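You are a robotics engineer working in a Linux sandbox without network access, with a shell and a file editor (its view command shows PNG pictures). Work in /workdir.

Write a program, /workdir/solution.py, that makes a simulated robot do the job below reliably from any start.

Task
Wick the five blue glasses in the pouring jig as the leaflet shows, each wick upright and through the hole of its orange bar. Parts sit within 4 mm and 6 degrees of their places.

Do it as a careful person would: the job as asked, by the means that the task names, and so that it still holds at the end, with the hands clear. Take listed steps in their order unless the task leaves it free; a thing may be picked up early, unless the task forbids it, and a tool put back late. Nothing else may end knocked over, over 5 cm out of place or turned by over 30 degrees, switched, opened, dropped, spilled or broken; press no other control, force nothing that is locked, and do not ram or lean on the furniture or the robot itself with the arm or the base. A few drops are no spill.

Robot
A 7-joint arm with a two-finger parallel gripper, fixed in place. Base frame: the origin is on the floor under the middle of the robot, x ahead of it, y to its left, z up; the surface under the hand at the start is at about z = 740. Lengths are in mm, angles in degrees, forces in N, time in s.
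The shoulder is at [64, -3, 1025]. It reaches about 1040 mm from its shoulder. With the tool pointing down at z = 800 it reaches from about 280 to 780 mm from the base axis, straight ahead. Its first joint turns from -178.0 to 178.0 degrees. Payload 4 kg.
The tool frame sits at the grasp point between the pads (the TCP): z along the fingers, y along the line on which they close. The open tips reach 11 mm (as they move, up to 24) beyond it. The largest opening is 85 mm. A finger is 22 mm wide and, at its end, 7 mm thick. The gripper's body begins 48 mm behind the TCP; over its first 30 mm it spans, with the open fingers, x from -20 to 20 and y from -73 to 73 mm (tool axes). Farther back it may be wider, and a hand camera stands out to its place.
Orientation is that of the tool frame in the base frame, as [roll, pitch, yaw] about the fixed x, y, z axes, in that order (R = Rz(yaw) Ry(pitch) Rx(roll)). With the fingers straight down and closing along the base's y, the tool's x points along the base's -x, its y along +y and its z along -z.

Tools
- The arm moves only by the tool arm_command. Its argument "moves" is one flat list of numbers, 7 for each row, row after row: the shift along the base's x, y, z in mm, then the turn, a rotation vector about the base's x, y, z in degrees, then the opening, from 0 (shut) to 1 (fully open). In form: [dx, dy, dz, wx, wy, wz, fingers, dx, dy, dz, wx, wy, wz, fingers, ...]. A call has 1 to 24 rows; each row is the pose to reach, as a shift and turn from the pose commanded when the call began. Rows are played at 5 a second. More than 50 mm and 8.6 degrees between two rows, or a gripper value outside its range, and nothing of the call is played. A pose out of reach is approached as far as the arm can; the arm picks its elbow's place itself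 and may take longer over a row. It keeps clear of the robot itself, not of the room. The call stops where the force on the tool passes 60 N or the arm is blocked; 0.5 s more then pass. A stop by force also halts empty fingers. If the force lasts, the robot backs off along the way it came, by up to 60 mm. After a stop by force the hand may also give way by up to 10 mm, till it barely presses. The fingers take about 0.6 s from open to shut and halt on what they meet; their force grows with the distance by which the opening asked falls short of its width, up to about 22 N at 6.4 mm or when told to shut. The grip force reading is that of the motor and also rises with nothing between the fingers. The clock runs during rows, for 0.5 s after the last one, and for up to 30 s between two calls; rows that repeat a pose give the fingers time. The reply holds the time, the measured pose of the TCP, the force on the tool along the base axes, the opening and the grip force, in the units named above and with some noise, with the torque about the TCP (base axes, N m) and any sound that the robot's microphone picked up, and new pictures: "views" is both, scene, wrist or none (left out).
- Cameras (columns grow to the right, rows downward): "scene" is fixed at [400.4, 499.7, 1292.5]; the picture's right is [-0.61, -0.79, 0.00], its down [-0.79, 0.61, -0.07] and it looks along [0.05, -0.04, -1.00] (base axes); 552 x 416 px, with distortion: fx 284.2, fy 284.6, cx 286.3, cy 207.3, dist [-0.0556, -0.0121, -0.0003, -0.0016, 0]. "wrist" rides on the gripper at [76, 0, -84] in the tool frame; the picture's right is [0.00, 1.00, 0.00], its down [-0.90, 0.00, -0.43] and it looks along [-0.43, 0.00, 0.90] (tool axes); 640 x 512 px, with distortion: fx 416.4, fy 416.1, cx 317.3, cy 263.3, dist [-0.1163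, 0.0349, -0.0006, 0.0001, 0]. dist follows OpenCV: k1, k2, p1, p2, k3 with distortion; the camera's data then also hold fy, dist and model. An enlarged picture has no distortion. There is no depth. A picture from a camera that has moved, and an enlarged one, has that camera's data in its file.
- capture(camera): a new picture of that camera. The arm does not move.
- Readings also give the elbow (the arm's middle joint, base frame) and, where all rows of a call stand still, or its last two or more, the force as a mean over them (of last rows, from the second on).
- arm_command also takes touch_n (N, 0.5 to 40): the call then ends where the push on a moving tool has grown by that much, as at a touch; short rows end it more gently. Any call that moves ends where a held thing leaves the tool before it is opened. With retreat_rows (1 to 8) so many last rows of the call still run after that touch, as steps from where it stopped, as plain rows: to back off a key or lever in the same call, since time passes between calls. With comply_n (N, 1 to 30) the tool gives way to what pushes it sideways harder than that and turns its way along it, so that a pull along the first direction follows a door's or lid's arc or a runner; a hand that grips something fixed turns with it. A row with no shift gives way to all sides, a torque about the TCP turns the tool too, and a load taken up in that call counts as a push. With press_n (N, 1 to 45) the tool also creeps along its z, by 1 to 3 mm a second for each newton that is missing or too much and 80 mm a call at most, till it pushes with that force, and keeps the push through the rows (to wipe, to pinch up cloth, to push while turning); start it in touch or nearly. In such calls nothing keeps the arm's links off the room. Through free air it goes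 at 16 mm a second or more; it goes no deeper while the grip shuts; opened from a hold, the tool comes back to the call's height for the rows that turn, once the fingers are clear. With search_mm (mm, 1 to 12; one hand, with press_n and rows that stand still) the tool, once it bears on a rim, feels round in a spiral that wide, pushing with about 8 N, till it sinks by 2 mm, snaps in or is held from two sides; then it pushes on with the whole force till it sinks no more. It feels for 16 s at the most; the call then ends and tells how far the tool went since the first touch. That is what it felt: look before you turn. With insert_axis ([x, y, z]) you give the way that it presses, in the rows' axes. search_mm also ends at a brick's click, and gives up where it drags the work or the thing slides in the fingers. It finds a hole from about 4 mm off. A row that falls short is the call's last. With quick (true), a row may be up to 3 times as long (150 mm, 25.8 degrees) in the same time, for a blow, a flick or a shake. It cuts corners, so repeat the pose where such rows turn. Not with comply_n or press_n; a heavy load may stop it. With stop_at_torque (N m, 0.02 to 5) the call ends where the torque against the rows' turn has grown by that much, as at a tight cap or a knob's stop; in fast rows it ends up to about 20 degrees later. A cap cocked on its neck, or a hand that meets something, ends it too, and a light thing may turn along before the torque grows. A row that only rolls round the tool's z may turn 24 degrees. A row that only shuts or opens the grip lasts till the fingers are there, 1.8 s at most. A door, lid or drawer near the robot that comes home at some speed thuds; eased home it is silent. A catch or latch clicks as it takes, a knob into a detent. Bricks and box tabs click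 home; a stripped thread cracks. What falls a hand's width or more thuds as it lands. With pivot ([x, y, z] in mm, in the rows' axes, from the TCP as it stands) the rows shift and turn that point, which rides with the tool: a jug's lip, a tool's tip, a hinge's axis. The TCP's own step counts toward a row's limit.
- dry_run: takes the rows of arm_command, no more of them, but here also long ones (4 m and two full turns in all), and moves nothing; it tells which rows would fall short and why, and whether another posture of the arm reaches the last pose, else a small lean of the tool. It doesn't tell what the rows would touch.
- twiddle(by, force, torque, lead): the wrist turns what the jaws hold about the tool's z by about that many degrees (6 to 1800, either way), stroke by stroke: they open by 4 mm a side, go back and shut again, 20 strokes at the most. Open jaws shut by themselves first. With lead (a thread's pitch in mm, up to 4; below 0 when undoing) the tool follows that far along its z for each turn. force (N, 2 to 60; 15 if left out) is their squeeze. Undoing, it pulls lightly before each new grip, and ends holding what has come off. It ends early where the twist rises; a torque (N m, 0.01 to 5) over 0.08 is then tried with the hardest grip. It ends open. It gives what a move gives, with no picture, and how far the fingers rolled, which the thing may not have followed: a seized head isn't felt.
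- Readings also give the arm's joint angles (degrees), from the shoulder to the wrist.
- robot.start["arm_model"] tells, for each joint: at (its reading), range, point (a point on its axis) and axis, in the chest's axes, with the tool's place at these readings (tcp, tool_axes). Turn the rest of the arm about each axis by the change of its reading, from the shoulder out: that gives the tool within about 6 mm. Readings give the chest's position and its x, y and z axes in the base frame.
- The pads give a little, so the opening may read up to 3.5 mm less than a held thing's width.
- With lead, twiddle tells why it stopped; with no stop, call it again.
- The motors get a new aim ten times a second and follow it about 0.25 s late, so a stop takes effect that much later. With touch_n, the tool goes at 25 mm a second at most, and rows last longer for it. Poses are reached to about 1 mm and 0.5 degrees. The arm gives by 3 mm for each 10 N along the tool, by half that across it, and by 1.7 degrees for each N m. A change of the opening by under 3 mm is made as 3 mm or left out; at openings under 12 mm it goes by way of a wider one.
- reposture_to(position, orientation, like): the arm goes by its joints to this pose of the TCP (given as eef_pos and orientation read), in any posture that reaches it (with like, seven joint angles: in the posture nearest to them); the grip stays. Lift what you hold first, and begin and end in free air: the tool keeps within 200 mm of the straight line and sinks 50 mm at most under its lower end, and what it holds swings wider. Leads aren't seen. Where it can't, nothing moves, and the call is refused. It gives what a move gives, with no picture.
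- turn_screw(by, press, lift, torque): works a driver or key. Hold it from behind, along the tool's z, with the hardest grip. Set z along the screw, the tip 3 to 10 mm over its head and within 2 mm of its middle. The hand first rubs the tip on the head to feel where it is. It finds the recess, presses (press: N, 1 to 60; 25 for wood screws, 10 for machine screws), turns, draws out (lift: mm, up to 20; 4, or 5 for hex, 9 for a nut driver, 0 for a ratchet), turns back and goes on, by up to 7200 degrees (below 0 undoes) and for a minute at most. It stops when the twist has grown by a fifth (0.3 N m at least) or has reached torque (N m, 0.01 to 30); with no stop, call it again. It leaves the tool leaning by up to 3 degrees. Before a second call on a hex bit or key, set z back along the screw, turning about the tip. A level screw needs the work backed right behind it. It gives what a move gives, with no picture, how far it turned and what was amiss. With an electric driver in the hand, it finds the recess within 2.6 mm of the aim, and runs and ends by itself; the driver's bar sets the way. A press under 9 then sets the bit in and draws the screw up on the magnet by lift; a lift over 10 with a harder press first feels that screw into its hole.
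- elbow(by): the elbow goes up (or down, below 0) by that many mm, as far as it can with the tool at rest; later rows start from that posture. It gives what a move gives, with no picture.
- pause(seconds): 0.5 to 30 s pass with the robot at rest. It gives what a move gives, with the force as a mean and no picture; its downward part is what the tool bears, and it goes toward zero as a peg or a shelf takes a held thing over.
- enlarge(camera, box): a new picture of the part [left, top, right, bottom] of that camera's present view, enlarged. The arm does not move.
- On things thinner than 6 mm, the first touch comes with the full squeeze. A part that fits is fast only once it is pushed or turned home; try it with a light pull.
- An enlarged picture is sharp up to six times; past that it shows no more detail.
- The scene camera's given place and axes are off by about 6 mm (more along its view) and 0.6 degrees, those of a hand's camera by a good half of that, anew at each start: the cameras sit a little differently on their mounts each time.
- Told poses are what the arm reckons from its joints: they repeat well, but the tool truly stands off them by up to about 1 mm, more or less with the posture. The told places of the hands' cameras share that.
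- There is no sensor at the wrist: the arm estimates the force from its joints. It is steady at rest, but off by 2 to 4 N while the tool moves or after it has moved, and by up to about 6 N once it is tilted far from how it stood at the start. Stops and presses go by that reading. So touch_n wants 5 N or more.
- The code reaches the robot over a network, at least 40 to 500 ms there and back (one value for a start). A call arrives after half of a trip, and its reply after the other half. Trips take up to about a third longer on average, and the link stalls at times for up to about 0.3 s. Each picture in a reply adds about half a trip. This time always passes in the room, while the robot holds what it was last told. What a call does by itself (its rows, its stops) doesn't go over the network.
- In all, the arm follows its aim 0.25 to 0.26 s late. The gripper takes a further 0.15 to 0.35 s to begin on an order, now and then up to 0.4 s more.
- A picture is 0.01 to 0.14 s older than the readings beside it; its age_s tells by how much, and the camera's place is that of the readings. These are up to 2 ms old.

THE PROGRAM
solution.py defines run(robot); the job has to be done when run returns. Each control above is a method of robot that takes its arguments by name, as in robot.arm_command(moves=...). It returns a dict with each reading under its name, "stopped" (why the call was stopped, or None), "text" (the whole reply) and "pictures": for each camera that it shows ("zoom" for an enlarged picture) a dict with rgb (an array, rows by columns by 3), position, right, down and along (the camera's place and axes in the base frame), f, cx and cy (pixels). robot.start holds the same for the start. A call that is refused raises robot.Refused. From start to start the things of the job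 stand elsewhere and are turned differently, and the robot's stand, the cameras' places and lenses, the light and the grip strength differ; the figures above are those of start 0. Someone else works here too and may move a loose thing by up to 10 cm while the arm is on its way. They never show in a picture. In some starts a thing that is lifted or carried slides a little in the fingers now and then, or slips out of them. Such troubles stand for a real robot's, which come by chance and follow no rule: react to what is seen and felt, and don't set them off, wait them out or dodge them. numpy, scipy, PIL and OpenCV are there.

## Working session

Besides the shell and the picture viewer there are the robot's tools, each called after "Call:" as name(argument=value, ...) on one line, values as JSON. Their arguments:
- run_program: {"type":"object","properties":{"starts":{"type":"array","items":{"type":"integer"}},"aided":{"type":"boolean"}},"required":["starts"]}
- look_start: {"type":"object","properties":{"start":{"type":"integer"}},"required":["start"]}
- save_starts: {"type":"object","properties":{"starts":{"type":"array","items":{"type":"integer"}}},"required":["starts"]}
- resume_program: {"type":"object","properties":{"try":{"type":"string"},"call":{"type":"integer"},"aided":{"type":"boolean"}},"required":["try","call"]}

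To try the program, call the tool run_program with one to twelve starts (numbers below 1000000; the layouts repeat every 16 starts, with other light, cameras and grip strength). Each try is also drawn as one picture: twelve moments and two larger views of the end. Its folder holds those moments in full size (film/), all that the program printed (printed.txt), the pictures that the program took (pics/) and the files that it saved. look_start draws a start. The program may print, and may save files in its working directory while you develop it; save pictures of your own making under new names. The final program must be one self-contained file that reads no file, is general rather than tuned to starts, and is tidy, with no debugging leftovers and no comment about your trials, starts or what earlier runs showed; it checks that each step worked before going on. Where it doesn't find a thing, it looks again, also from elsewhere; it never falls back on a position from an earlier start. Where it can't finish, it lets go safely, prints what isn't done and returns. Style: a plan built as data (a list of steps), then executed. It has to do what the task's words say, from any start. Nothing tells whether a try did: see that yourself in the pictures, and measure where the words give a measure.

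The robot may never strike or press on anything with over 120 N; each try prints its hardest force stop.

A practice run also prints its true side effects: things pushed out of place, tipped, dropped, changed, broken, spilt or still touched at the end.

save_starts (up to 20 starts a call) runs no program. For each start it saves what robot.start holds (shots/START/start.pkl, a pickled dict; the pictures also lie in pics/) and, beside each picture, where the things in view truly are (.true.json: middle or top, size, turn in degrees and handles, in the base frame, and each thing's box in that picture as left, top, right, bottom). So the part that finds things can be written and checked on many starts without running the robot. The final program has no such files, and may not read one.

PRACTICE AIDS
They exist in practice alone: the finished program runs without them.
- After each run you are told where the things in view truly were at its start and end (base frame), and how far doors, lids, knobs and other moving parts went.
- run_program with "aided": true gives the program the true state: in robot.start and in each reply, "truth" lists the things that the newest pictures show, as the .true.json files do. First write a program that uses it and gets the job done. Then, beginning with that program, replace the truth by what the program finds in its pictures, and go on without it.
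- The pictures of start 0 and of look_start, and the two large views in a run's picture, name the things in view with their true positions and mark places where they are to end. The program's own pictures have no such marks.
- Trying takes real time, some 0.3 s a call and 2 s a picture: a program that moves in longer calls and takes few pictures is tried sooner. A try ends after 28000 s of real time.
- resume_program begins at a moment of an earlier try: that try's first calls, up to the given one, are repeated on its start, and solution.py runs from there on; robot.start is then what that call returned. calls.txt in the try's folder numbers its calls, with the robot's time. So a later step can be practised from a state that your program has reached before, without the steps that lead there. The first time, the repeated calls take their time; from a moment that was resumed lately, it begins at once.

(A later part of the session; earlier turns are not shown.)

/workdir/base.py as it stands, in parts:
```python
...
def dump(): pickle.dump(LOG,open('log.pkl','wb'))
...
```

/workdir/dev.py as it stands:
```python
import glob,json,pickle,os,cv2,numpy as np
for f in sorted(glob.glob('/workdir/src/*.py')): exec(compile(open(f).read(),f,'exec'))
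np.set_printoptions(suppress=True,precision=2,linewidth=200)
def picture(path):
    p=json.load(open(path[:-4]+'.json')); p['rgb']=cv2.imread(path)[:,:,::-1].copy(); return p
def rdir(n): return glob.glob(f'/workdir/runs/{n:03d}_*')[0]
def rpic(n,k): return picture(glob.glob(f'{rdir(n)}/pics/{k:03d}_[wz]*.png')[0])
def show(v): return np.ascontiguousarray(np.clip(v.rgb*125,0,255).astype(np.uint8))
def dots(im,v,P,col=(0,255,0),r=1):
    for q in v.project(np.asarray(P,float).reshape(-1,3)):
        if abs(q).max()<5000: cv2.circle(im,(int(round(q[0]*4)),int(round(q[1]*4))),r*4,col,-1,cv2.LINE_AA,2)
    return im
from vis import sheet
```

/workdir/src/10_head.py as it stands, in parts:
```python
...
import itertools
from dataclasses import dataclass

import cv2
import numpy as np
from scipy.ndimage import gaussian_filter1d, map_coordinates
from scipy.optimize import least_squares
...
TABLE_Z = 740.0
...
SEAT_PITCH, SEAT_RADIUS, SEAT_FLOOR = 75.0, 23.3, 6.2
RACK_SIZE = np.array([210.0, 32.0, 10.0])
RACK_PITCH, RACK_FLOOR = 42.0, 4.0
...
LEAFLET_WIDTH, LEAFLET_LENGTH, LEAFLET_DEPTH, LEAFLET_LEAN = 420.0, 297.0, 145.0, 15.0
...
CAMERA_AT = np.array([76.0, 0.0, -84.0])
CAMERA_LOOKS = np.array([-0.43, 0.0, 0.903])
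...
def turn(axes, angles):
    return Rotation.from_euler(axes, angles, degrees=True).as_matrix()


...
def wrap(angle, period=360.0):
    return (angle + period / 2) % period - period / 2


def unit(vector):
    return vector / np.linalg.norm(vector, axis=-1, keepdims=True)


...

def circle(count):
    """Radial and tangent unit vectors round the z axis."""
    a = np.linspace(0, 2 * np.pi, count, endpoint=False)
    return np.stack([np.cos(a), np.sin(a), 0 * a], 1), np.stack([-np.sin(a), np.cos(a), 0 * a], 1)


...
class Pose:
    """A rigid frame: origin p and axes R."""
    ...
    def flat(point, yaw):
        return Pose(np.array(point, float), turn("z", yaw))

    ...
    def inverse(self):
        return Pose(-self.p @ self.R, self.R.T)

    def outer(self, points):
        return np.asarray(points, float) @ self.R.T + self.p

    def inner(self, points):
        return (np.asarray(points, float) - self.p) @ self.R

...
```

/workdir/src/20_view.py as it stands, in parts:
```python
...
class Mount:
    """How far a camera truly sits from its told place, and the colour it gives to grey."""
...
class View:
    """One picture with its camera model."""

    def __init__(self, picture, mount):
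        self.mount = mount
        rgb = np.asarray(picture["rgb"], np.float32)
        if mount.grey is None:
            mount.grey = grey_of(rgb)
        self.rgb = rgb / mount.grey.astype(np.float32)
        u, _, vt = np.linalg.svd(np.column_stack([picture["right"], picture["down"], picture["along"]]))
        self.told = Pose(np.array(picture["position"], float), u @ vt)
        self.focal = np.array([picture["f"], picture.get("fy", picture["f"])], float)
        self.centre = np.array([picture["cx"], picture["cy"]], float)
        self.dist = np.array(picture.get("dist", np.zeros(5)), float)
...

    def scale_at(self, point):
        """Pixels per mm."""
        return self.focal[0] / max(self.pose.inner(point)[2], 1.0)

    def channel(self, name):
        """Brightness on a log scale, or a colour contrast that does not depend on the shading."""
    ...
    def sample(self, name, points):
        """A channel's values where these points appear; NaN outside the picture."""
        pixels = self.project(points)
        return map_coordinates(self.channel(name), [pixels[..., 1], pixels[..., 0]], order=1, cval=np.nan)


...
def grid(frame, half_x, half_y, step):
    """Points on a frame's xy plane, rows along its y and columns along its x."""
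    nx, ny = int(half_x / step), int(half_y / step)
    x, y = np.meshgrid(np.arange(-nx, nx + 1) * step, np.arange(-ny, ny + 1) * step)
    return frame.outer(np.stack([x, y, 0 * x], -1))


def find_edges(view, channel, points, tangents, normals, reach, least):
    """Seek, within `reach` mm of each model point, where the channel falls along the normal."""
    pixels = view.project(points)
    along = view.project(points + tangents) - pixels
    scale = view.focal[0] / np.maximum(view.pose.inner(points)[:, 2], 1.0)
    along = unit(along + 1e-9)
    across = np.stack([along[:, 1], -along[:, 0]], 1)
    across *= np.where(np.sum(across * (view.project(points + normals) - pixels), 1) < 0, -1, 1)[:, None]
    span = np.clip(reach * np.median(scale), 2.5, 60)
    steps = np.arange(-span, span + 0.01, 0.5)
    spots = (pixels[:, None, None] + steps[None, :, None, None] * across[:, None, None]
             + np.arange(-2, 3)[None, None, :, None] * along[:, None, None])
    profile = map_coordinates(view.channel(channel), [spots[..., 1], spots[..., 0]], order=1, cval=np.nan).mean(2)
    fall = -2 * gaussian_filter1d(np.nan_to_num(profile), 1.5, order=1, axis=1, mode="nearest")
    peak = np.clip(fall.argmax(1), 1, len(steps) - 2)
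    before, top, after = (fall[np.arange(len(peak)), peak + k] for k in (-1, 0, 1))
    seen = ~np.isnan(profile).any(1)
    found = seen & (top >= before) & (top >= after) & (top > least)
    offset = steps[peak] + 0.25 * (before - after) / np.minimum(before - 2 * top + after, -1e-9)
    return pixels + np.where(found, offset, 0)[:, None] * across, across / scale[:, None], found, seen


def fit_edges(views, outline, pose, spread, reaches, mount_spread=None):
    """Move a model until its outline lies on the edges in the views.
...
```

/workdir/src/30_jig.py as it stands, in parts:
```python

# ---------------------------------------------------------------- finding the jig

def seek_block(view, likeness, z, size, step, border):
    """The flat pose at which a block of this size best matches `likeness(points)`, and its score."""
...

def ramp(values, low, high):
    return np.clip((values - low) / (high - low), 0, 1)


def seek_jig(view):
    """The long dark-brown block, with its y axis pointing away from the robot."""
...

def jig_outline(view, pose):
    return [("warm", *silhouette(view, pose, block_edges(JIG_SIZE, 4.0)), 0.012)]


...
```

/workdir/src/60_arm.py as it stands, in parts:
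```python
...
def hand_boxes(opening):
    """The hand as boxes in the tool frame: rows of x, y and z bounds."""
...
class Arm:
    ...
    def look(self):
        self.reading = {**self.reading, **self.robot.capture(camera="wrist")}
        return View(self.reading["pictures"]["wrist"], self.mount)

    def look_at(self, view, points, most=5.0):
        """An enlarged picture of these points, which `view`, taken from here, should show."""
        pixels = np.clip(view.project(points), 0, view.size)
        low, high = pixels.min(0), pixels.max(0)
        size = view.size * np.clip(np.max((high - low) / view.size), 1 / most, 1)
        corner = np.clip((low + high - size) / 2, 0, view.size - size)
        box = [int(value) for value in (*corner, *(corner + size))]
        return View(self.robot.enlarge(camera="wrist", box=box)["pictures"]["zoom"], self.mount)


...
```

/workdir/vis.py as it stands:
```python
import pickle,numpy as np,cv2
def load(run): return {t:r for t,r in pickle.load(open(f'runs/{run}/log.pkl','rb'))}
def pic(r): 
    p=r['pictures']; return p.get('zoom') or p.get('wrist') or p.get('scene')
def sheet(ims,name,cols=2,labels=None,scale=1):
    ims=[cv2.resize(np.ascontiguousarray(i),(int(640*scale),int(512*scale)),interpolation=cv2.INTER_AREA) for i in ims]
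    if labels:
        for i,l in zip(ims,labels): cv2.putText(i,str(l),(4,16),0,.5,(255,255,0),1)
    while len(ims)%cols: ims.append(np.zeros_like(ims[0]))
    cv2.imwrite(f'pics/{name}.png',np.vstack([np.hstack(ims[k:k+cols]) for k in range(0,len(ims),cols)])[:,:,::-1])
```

View /workdir/pics/a.png

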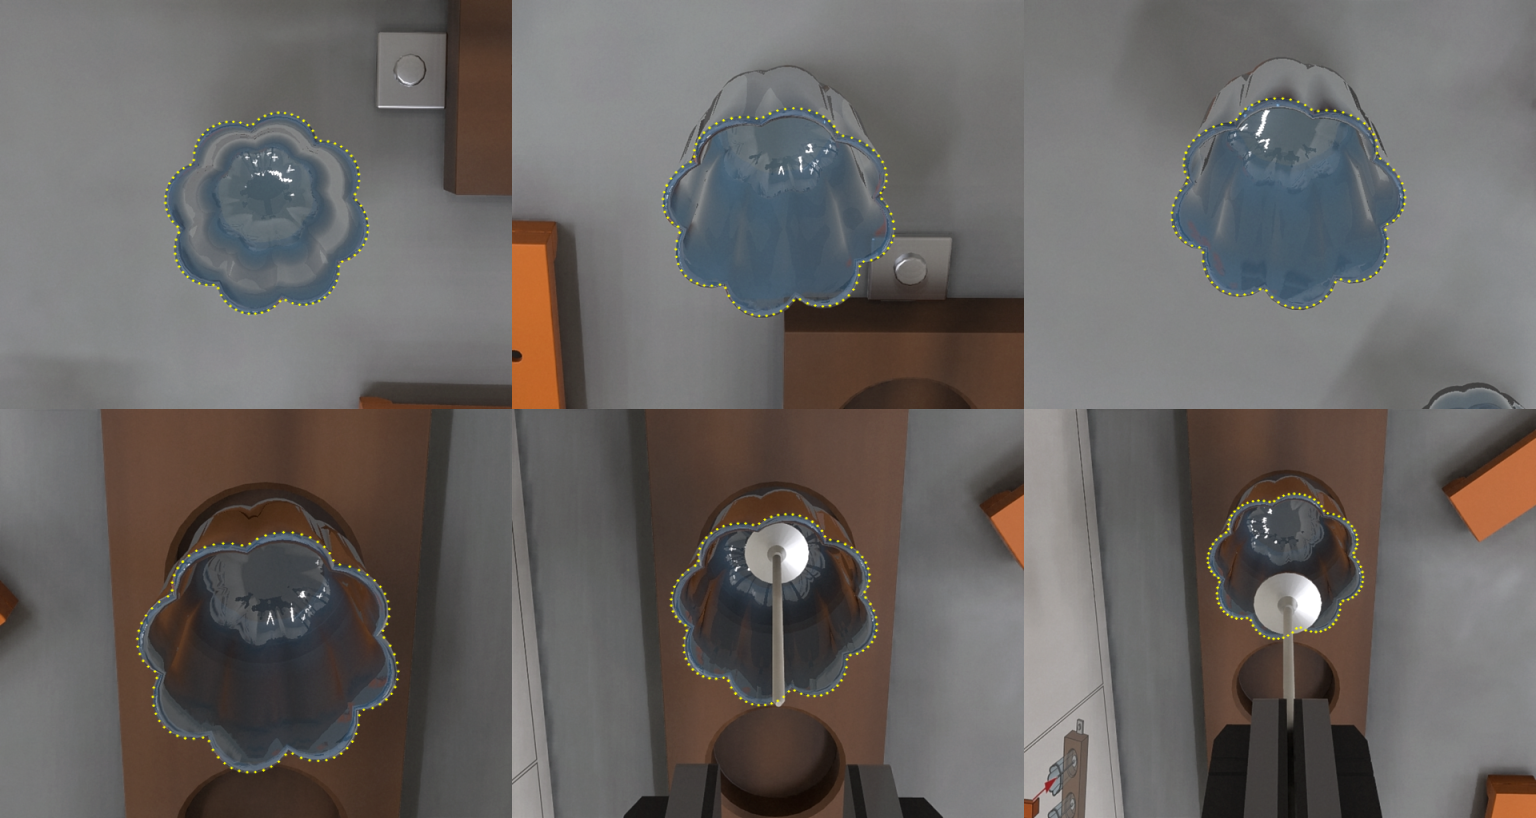

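```bash
cd /workdir && python -c "
from dev import *
from vis import load,pic
L=load('005_start2'); L6=load('006_start2')
sheet([pic(L['w0z'])['rgb'],pic(L['w1z'])['rgb'],pic(L6['w0z'])['rgb'],pic(L6['whz'])['rgb'],pic(L6['gh2'])['rgb'],pic(L6['bh'])['rgb']],'a',3,None,.9)
"
```

```text
(no output)
```

View /workdir/pics/a.png

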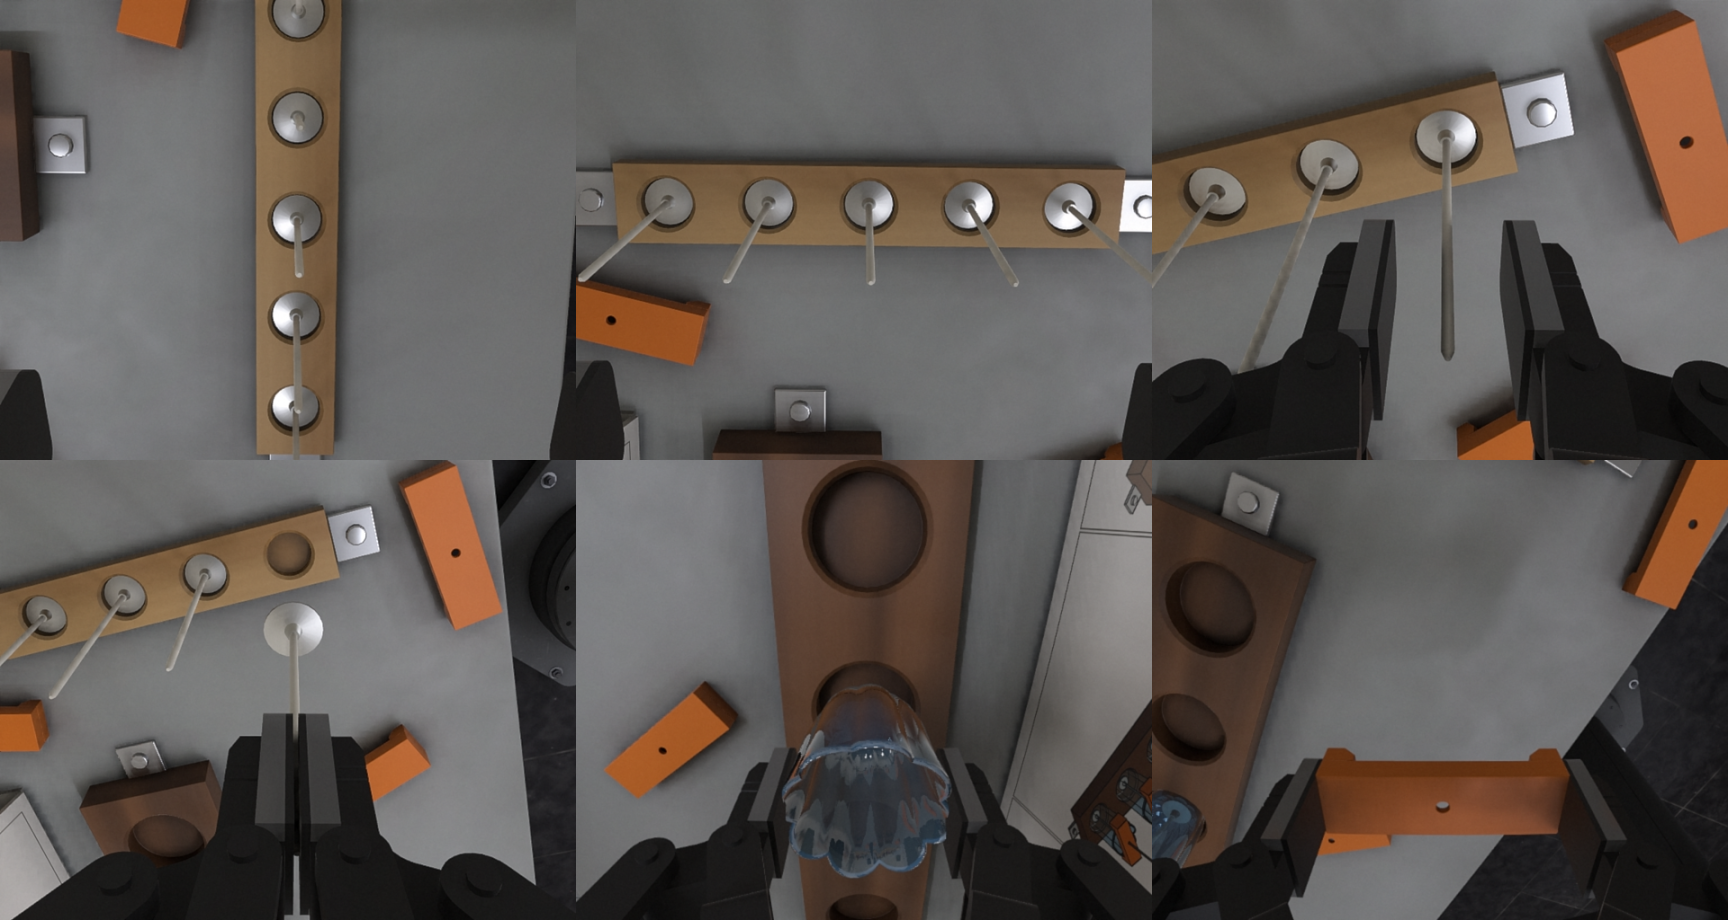

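View /workdir/pics/leaf.png

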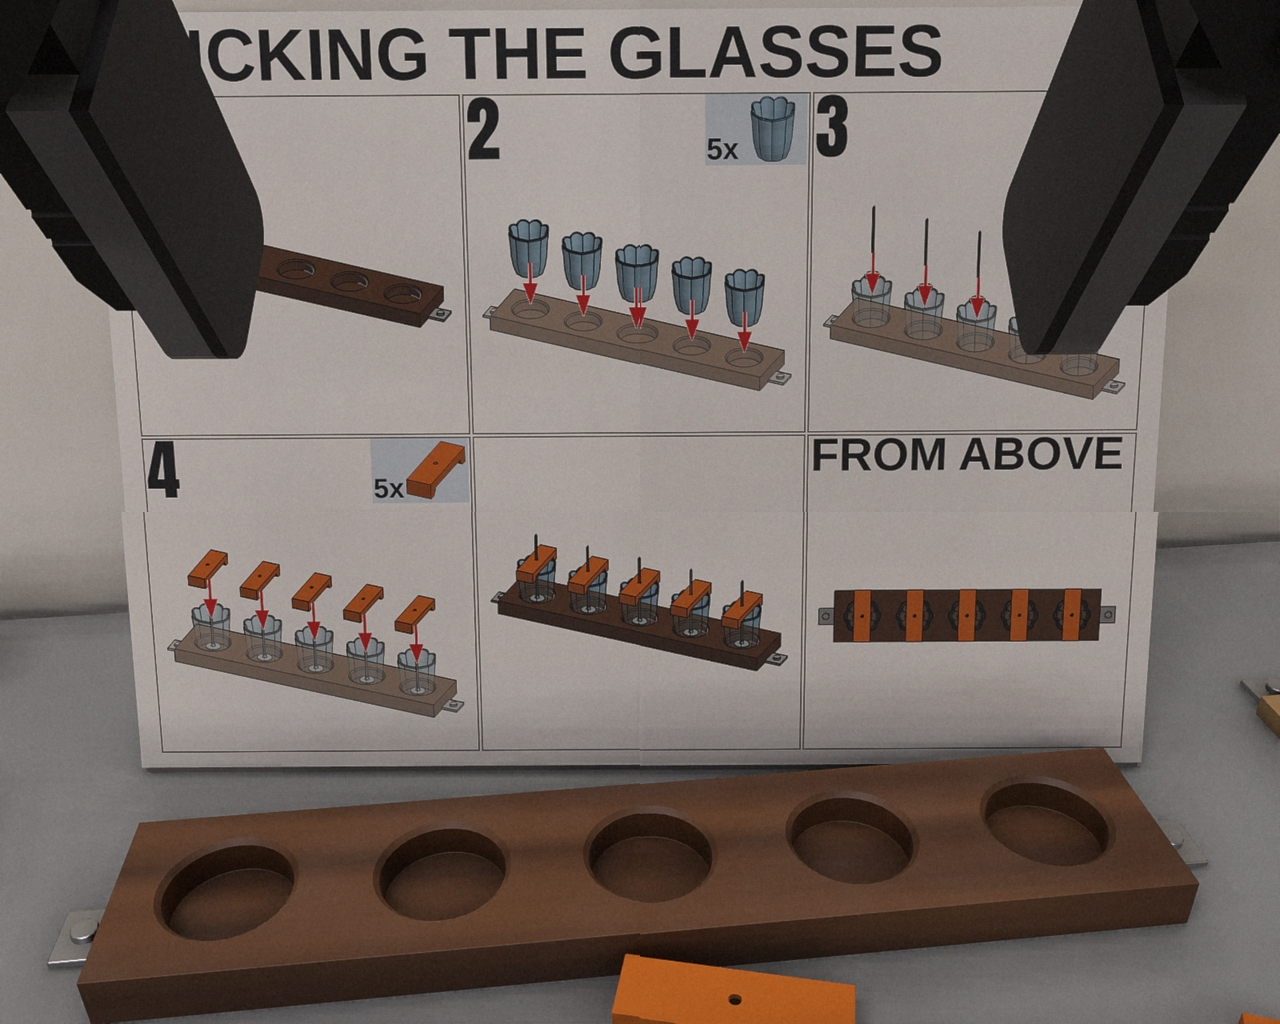

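```bash
cd /workdir && python - <<'E'
import re
s=open('src/10_head.py').read()
s=s.replace("RACK_SIZE = np.array([210.0, 32.0, 10.0])","RACK_SIZE = np.array([210.0, 34.0, 9.5])")
s=s.replace("from dataclasses import dataclass\n","from dataclasses import dataclass\nfrom typing import Callable\n")
s=s.replace("from scipy.ndimage import gaussian_filter1d, map_coordinates","from scipy.ndimage import gaussian_filter1d, map_coordinates, maximum_filter")
s=s.replace('''def circle(count):''','''def ramp(values, low, high):
    return np.clip((values - low) / (high - low), 0, 1)


def circle(count):''')
open('src/10_head.py','w').write(s)
s=open('src/20_view.py').read()
s=s.replace('''    """One picture with its camera model."""

    def __init__(self, picture, mount):
        self.mount = mount
''','''    """One picture with its camera model; `screen` is a pose with boxes that block the sight."""

    def __init__(self, picture, mount, screen=None):
        self.mount, self.screen = mount, screen
''')
s=s.replace('''    def scale_at(self, point):''','''    def unscreened(self, points):
        if self.screen is None:
            return np.ones(len(points), bool)
        frame, boxes = self.screen
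        eye = frame.inner(self.pose.p)
        cuts = (boxes - eye[:, None]) / ((frame.inner(points) - eye)[:, None, :, None] + 1e-9)
        enter, leave = cuts.min(3).max(2), cuts.max(3).min(2)
        return ~np.any((enter < leave) & (enter < 1) & (leave > 0), 1)

    def scale_at(self, point):''')
s=s.replace("    seen = ~np.isnan(profile).any(1)\n","    seen = ~np.isnan(profile).any(1) & view.unscreened(points)\n")
open('src/20_view.py','w').write(s)
s=open('src/30_jig.py').read()
s=s.replace('''def ramp(values, low, high):
    return np.clip((values - low) / (high - low), 0, 1)


''','')
s=s.replace("finding the jig","the jig, the rack and the leaflet")
s=s.replace('''def jig_outline(view, pose):''','''def seek_rack(view):
    """The narrow block of light wood that holds the wicks."""
    def wooden(points):
        return (ramp(view.sample("warm", points), 0.08, 0.16) * ramp(-view.sample("red", points), -0.22, -0.16)
                * ramp(view.sample("light", points), -0.7, -0.5))

    return seek_block(view, wooden, TABLE_Z + RACK_SIZE[2], RACK_SIZE, 3.0, 9.0)


def jig_outline(view, pose):''')
s+='''

def leaflet_face(across, up):
    """Points on the leaflet, whose frame sits in the middle of its front bottom edge."""
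    across, up = np.broadcast_arrays(across, up)
    return np.stack([across, 0 * up, up], -1) @ turn("x", -LEAFLET_LEAN).T


def seek_leaflet(views, jig):
    """Where, behind the jig, pale paper borders on the table: first its foot, then its sides."""
    def best_of(poses, inside, outside):
        points = np.array([pose.outer([inside, outside]) for pose in poses])
        steps = [np.minimum(np.diff(view.sample("light", points), axis=1) / -0.06,
                            np.diff(view.sample("red", points), axis=1) / -0.012) for view in views]
        steps = np.clip(np.concatenate(steps, -1)[:, 0], -0.3, 1)
        scores = np.nansum(steps, 1) / np.maximum(np.isfinite(steps).sum(1), len(inside))
        return poses[scores.argmax()], float(scores.max())

    run, rise = np.linspace(-0.42, 0.42, 40) * LEAFLET_WIDTH, np.repeat(np.linspace(8, 110, 15), 2)
    edge = np.tile([-1, 1], 15) * LEAFLET_WIDTH / 2
    pose, foot = best_of([jig @ Pose.flat([0, back, 0], yaw) for back in np.arange(45, 220, 2.0)
                          for yaw in np.arange(-30, 30.1, 0.75)],
                         leaflet_face(run, 3.5), leaflet_face(run, 0) - [0, 4, 0])
    pose, sides = best_of([pose @ Pose.flat([shift, 0, 0], 0) for shift in np.arange(-160, 161, 1.5)],
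                          leaflet_face(edge - 3.5 * np.sign(edge), rise), leaflet_face(edge + 3.5 * np.sign(edge), rise))
    return pose, min(foot, sides)


def behind_leaflet(view, leaflet, points):
    """Whether the leaflet stands between the camera and the points."""
    face = leaflet @ Pose(np.zeros(3), turn("x", -LEAFLET_LEAN))
    eye, ends = face.inner(view.pose.p), face.inner(points)
    share = eye[1] / (eye[1] - ends[..., 1] + 1e-9)
    cut = eye + share[..., None] * (ends - eye)
    return (share > 0) & (share < 1) & (np.abs(cut[..., 0]) < LEAFLET_WIDTH / 2) & (cut[..., 2] < LEAFLET_LENGTH)
'''
open('src/30_jig.py','w').write(s)
s=open('src/60_arm.py').read()
s=s.replace('''        return View(self.reading["pictures"]["wrist"], self.mount)''','''        return View(self.reading["pictures"]["wrist"], self.mount, (self.pose, hand_boxes(self.width)[:7]))''')
s=s.replace('''["pictures"]["zoom"], self.mount)''','''["pictures"]["zoom"], self.mount, view.screen)''')
open('src/60_arm.py','w').write(s)
E
cat >> dev.py <<'E'
def wview(path,m,width=85):
    p=picture(path); v=View(p,m)
    c=Pose(CAMERA_AT,np.column_stack([[0,1,0],unit(np.array([-.903,0,-.43])),unit(CAMERA_LOOKS)]))
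    v.screen=(v.told@c.inverse(),hand_boxes(width)[:7]); return v
E
cat > t6.py <<'E'
from dev import *
import time
ims=[]
for s in (0,1,3,5,8,9,13,15):
    d=f'runs/007_start{s}'; m=Mount(np.zeros(6)); T=json.load(open(d+'/truth.json'))
    F=sorted(glob.glob(d+'/pics/*_wrist.png'))[1:]
    wview(F[1],m); V=[wview(f,m) for f in F]
    jig,sc=seek_jig(V[1]); 
    jig,q=fit_edges(V,jig_outline,jig,[10,10,.01,.01,.01,3],[12,6,3,1.5],[3,3,6,.35,.35,.35])
    t=time.time(); lf,ls=seek_leaflet(V[:3],jig); t1=time.time()-t
    tl=[t for t in T if 'leaflet' in t['name']][0]; c=lf.outer([0,72.5,0])
    t=time.time(); rk,rs=seek_rack(V[2]); rk,rq=fit_edges(V[2:3],rack_outline,rk,[10,10,.01,.01,.01,3],[5,2.5,1.5]); t2=time.time()-t
    W=np.array([t['centre'] for t in T if 'wick' in t['name'] and 'long' in t['name']])
    print(s,round(q,2),m.error,'leaf',round(ls,2),lf.inner(tl['centre'])[:2]-[0,72.5],round(wrap(lf.yaw-tl['yaw'],90),1),'rack',round(rs,2),round(rq,2),rk.inner(W.mean(0))[:2],[round(seek_rack(v)[1],2) for v in V[:2]],round(t1,1),round(t2,1))
    im=show(V[1]); dots(im,V[1],lf.outer(np.r_[leaflet_face(np.linspace(-210,210,40),0),leaflet_face(-210,np.linspace(0,200,20)),leaflet_face(210,np.linspace(0,200,20))]))
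    P=grid(jig,400,300,6).reshape(-1,3); dots(im,V[1],P[~V[1].unscreened(P)],(255,0,0))
    ims.append(im)
sheet(ims,'a',4,None,.7)
E
python t6.py
```

```text
0 0.91 [ -1.76  -9.   -10.17  -1.13   0.08   0.28] leaf 0.16 [ 1.88 -1.54] 0.1 rack 0.71 0.67 [-0.01  0.52] [0.47, 0.74] 0.4 0.4
1 0.91 [ 2.59 -5.95  1.46 -0.95  0.18 -0.17] leaf 0.17 [ 1.81 -2.88] -0.4 rack 0.75 0.54 [-0.53 -0.89] [0.55, 0.75] 0.4 0.4
3 0.9 [-0.34 -7.29  0.9  -1.04 -0.28  0.04] leaf 0.19 [105.41   1.42] 0.1 rack 0.76 0.57 [ 0.12 -0.22] [0.53, 0.76] 0.4 0.5
5 0.94 [ 0.9  -6.23  3.11 -0.69 -0.21 -0.32] leaf 0.12 [1.8  1.34] -0.8 rack 0.76 0.56 [ 2.08 -0.61] [0.58, 0.75] 0.4 0.3
8 0.91 [ -1.22 -11.82   2.15  -1.31  -0.04  -0.63] leaf 0.13 [-2.06 -0.22] 0.8 rack 0.71 0.6 [2.71 0.05] [0.51, 0.74] 0.3 0.4
9 0.92 [-0.03 -5.6  -1.93 -1.21  0.01  0.09] leaf 0.15 [ 3.09 -1.44] 0.0 rack 0.76 0.55 [0.44 0.35] [0.58, 0.76] 0.3 0.4
13 0.91 [-0.14 -9.76  1.17 -0.79  0.48 -0.33] leaf 0.17 [ 2.62 -1.41] 0.0 rack 0.76 0.59 [-0.11 -0.53] [0.55, 0.74] 0.3 0.4
15 0.88 [ 0.12 -8.11 -1.82 -1.28  0.29  0.15] leaf 0.29 [ 4.89 -1.82] -0.1 rack 0.73 0.57 [-0.45 -1.93] [0.51, 0.74] 0.3 0.4
```

View /workdir/pics/a.png

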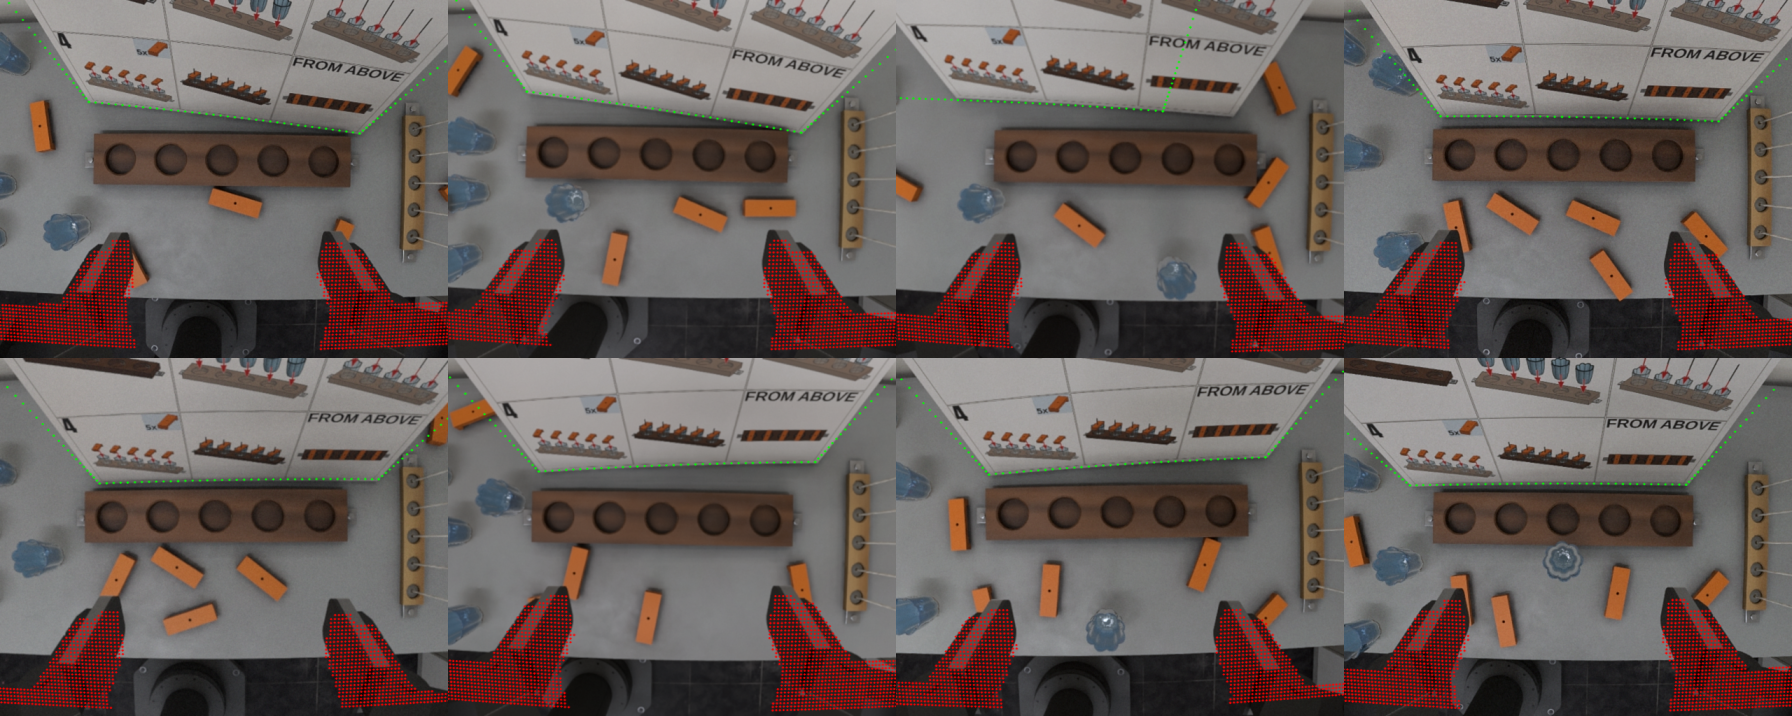

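```bash
cd /workdir && python - <<'E'
s=open('src/20_view.py').read()
old=s[s.index('    profile = map_coordinates(view.channel(channel)'):s.index('    return pixels + np.where(found')]
new='''
    def fall_of(image):
        profile = map_coordinates(image, [spots[..., 1], spots[..., 0]], order=1, cval=np.nan).mean(2)
        return -2 * gaussian_filter1d(profile, 1.5, order=1, axis=1, mode="nearest")

    fall = fall_of(view.channel(channel))
    seen = ~np.isnan(fall).any(1) & view.unscreened(points)
    fall, rows = np.nan_to_num(fall), np.arange(len(points))
    coarse = fall.argmax(1)
    found = seen & (fall[rows, coarse] > least) & (coarse > 0) & (coarse < len(steps) - 1)
    # A colour contrast peaks a little on the darker side; the plain colours show where the edge is.
    change = np.nan_to_num(np.linalg.norm([fall_of(view.rgb[..., k]) for k in range(3)], axis=0))
    peak = np.clip((change * (np.abs(np.arange(len(steps)) - coarse[:, None]) <= 3)).argmax(1), 1, len(steps) - 2)
    before, top, after = (change[rows, peak + k] for k in (-1, 0, 1))
    fine = steps[peak] + 0.25 * (before - after) / np.minimum(before - 2 * top + after, -1e-9)
    offset = np.where((top >= before) & (top >= after), fine, steps[coarse])
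'''
s=s.replace(old,new)
open('src/20_view.py','w').write(s)
E
python t6.py; cat > t7.py <<'E'
from dev import *
from vis import load,pic
L=load('005_start2'); L6=load('006_start2')
for tags in (['j0','j1'],['j0','j1','c3','g0','g1','g2','c0','c1','c2','c4','c5','c6','c7','w0','w1']):
  for zs in (.01,10):
    m=Mount(np.zeros(6)); View(pic(L['c0']),m)
    V=[View(pic(L[t]),m) for t in tags]
    jig=Pose.flat([492.2,377.6,740],-45)
    jig,q=fit_edges(V,jig_outline,jig,[10,10,zs,.01,.01,3],[6,3,1.5,1],[3,3,6,.35,.35,.35]); print(jig.p,round(jig.yaw,2),q,m.error)
E
python t7.py
```

```text
0 0.94 [ -1.43  -3.49 -13.38  -0.37   0.03   0.32] leaf 0.27 [ 0.8  -3.08] 0.1 rack 0.71 0.99 [-0.16  0.69] [0.48, 0.75] 0.4 0.5
1 0.93 [ 2.99  1.12 -1.89  0.02  0.12 -0.13] leaf 0.27 [ 1.  -2.7] -0.4 rack 0.74 1.0 [-1.08 -0.73] [0.54, 0.76] 0.4 0.5
3 0.93 [ 0.2  -1.54 -2.16 -0.25 -0.35  0.05] leaf 0.17 [105.57  -0.15] 0.1 rack 0.77 1.0 [-0.13  0.39] [0.54, 0.76] 0.4 0.4
5 0.95 [ 1.21  1.17 -0.66  0.31 -0.25 -0.3 ] leaf 0.27 [ 1.93 -0.3 ] -0.8 rack 0.76 1.0 [ 1.17 -0.39] [0.58, 0.74] 0.4 0.4
8 0.95 [-0.42 -4.88 -1.63 -0.35 -0.15 -0.64] leaf 0.3 [-0.43  0.15] 0.8 rack 0.72 0.99 [1.8  0.15] [0.52, 0.73] 0.3 0.4
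9 0.96 [ 0.37 -0.45 -4.95 -0.51 -0.03  0.09] leaf 0.17 [-0.27 -1.02] 0.1 rack 0.75 1.0 [0.06 0.95] [0.59, 0.76] 0.3 0.4
13 0.94 [ 0.88 -4.45 -1.8  -0.06  0.33 -0.34] leaf 0.27 [-0.4  -3.09] 0.1 rack 0.77 1.0 [-0.41 -0.31] [0.55, 0.71] 0.4 0.4
15 0.9 [ 0.47 -1.12 -6.32 -0.33  0.24  0.17] leaf 0.28 [ 3.63 -3.28] -0.1 rack 0.72 0.99 [-1.23 -1.68] [0.52, 0.74] 0.3 0.4
[492.01 377.55 740.  ] -45.32 0.8867469879518072 [-1.27 -1.2  -3.4   0.17 -0.01  0.01]
[492.27 377.55 738.6 ] -45.32 0.8867469879518072 [-1.1  -1.62 -2.05  0.17 -0.01  0.01]
[492.3  377.48 739.99] -45.01 0.8910526315789473 [-1.72 -1.56 -3.32  0.13  0.11 -0.27]
[492.45 377.48 737.59] -45.03 0.8905839032088374 [-1.51 -2.59 -1.06  0.07  0.07 -0.27]
```

```bash
cd /workdir && cat > t8.py <<'E'
import dev
from dev import *
D=[]
for s in (0,1,3,5,8,9,13,15):
    d=f'runs/007_start{s}'; m=Mount(np.zeros(6)); T=json.load(open(d+'/truth.json'))
    F=sorted(glob.glob(d+'/pics/*_wrist.png'))[1:]
    wview(F[1],m); V=[wview(f,m) for f in F]
    jig,sc=seek_jig(V[1]); 
    jig,q=fit_edges(V,jig_outline,jig,[10,10,.01,.01,.01,3],[12,6,3,1.5],[3,3,6,.35,.35,.35])
    D.append((s,m.error,jig.p,jig.R))
pickle.dump(D,open('cal.pkl','wb'))
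E
python t8.py; cat >> dev.py <<'E'
def surveyed():
    for s,e,p,R in pickle.load(open('/workdir/cal.pkl','rb')):
        d=f'runs/007_start{s}'; m=Mount(e); F=sorted(glob.glob(d+'/pics/*_wrist.png'))[1:]; wview(F[1],m)
        yield s,[wview(f,m) for f in F],Pose(p,R),json.load(open(d+'/truth.json'))
E
cat > t9.py <<'E'
import dev
from dev import *
S=list(surveyed())
print([t for t in S[0][3] if 'leaflet' in t['name']])
for lean in (15,17,19,21,23):
  for w in (420,414):
    dev.LEAFLET_LEAN=lean; dev.LEAFLET_WIDTH=w
    print(lean,w,[round(seek_leaflet(V[:3],jig)[1],2) for s,V,jig,T in S])
s,V,jig,T=S[2]
sheet([show(V[k]) for k in range(3)]+[np.clip(128+V[k].channel('red')*2500,0,255).astype(np.uint8)[...,None].repeat(3,2) for k in range(3)],'a',3,None,.9)
E
python t9.py
```

```text
[{'name': 'wicking leaflet', 'centre': [597.0, 468.0, 883.0], 'size': [420.0, 145.0, 287.0], 'yaw': -51.0, 'tilt': 0, 'foot_top_z': [740.0, 1027.0]}]
15 420 [0.27, 0.27, 0.17, 0.27, 0.3, 0.17, 0.27, 0.28]
15 414 [0.19, 0.23, 0.22, 0.19, 0.24, 0.16, 0.28, 0.2]
17 420 [0.31, 0.3, 0.19, 0.32, 0.33, 0.22, 0.25, 0.3]
17 414 [0.15, 0.19, 0.24, 0.13, 0.23, 0.09, 0.22, 0.19]
19 420 [0.22, 0.25, 0.22, 0.26, 0.41, 0.19, 0.17, 0.23]
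19 414 [0.19, 0.23, 0.32, 0.25, 0.18, 0.21, 0.19, 0.22]
21 420 [0.24, 0.26, 0.2, 0.16, 0.34, 0.18, 0.25, 0.23]
21 414 [0.21, 0.25, 0.24, 0.18, 0.23, 0.25, 0.18, 0.2]
23 420 [0.22, 0.23, 0.1, 0.18, 0.15, 0.17, 0.16, 0.18]
23 414 [0.19, 0.23, 0.23, 0.2, 0.16, 0.23, 0.18, 0.16]
```

View /workdir/pics/a.png

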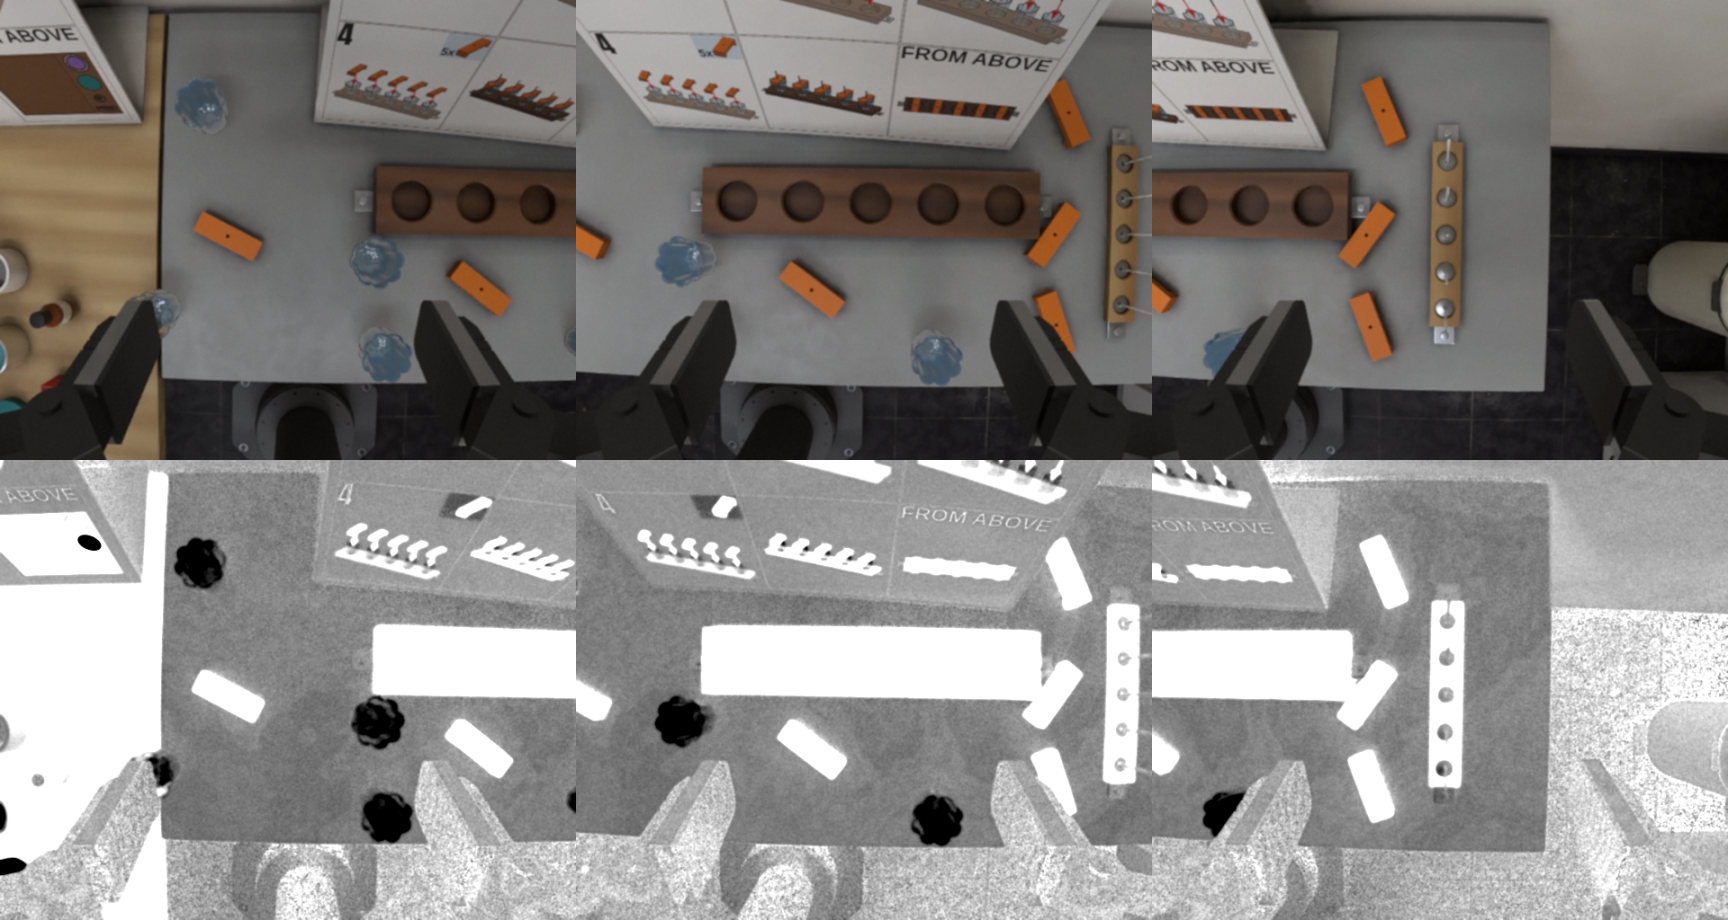

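```bash
cd /workdir && python - <<'E'
s=open('src/30_jig.py').read()
a=s.index('def seek_leaflet'); b=s.index('def behind_leaflet')
s=s[:a]+'''def seek_leaflet(views, jig):
    """Where, behind the jig, pale paper borders on darker ground: first its foot, then its sides."""
    def best_of(poses, inside, outside, **contrasts):
        points = np.array([pose.outer([outside, inside]) for pose in poses])
        steps = [np.min([np.diff(view.sample(name, points), axis=1)[:, 0] / full
                         for name, full in contrasts.items()], 0) for view in views]
        steps = np.clip(np.concatenate(steps, 1), -0.3, 1)
        scores = np.nansum(steps, 1) / np.maximum(np.isfinite(steps).sum(1), len(inside))
        return poses[scores.argmax()], float(scores.max())

    run, rise = np.linspace(-0.42, 0.42, 40) * LEAFLET_WIDTH, np.repeat(np.linspace(8, 110, 15), 2)
    side, half = np.tile([-1, 1], 15), LEAFLET_WIDTH / 2
    pose, foot = best_of([jig @ Pose.flat([0, back, 0], yaw) for back in np.arange(45, 220, 2.0)
                          for yaw in np.arange(-30, 30.1, 0.75)],
                         leaflet_face(run, 3.5), leaflet_face(run, 0) - [0, 4, 0], light=0.06, red=0.012)
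    pose, sides = best_of([pose @ Pose.flat([shift, 0, 0], 0) for shift in np.arange(-160, 161, 1.5)],
                          leaflet_face(side * (half - 3.5), rise), leaflet_face(side * (half + 3.5), rise), light=0.1)
    return pose, min(foot, sides)


'''+s[b:]
open('src/30_jig.py','w').write(s)
E
cat > t9.py <<'E'
import dev
from dev import *
S=list(surveyed())
for lean in (13,15,17,19):
  for w in (420,):
    dev.LEAFLET_LEAN=lean; dev.LEAFLET_WIDTH=w
    print(lean,w,[round(seek_leaflet(V[:3],jig)[1],2) for s,V,jig,T in S])
dev.LEAFLET_LEAN=15
for s,V,jig,T in S:
    lf,ls=seek_leaflet(V[:3],jig); tl=[t for t in T if 'leaflet' in t['name']][0]
    print(s,lf.inner(tl['centre'])[:2]-[0,72.5],round(wrap(lf.yaw-tl['yaw'],90),1))
E
python t9.py
```

```text
13 420 [0.81, 0.66, 0.76, 0.74, 0.68, 0.77, 0.86, 0.75]
15 420 [0.89, 0.67, 0.76, 0.75, 0.86, 0.89, 0.86, 0.83]
17 420 [0.89, 0.68, 0.77, 0.76, 0.86, 0.89, 0.86, 0.84]
19 420 [0.89, 0.68, 0.77, 0.76, 0.87, 0.9, 0.87, 0.84]
0 [ 0.8  -3.08] 0.1
1 [-0.5 -2.7] -0.4
3 [-2.43 -0.15] 0.1
5 [ 0.43 -0.3 ] -0.8
8 [1.07 0.15] 0.8
9 [-0.27 -1.02] 0.1
13 [ 1.1  -3.09] 0.1
15 [ 2.13 -3.28] -0.1
```

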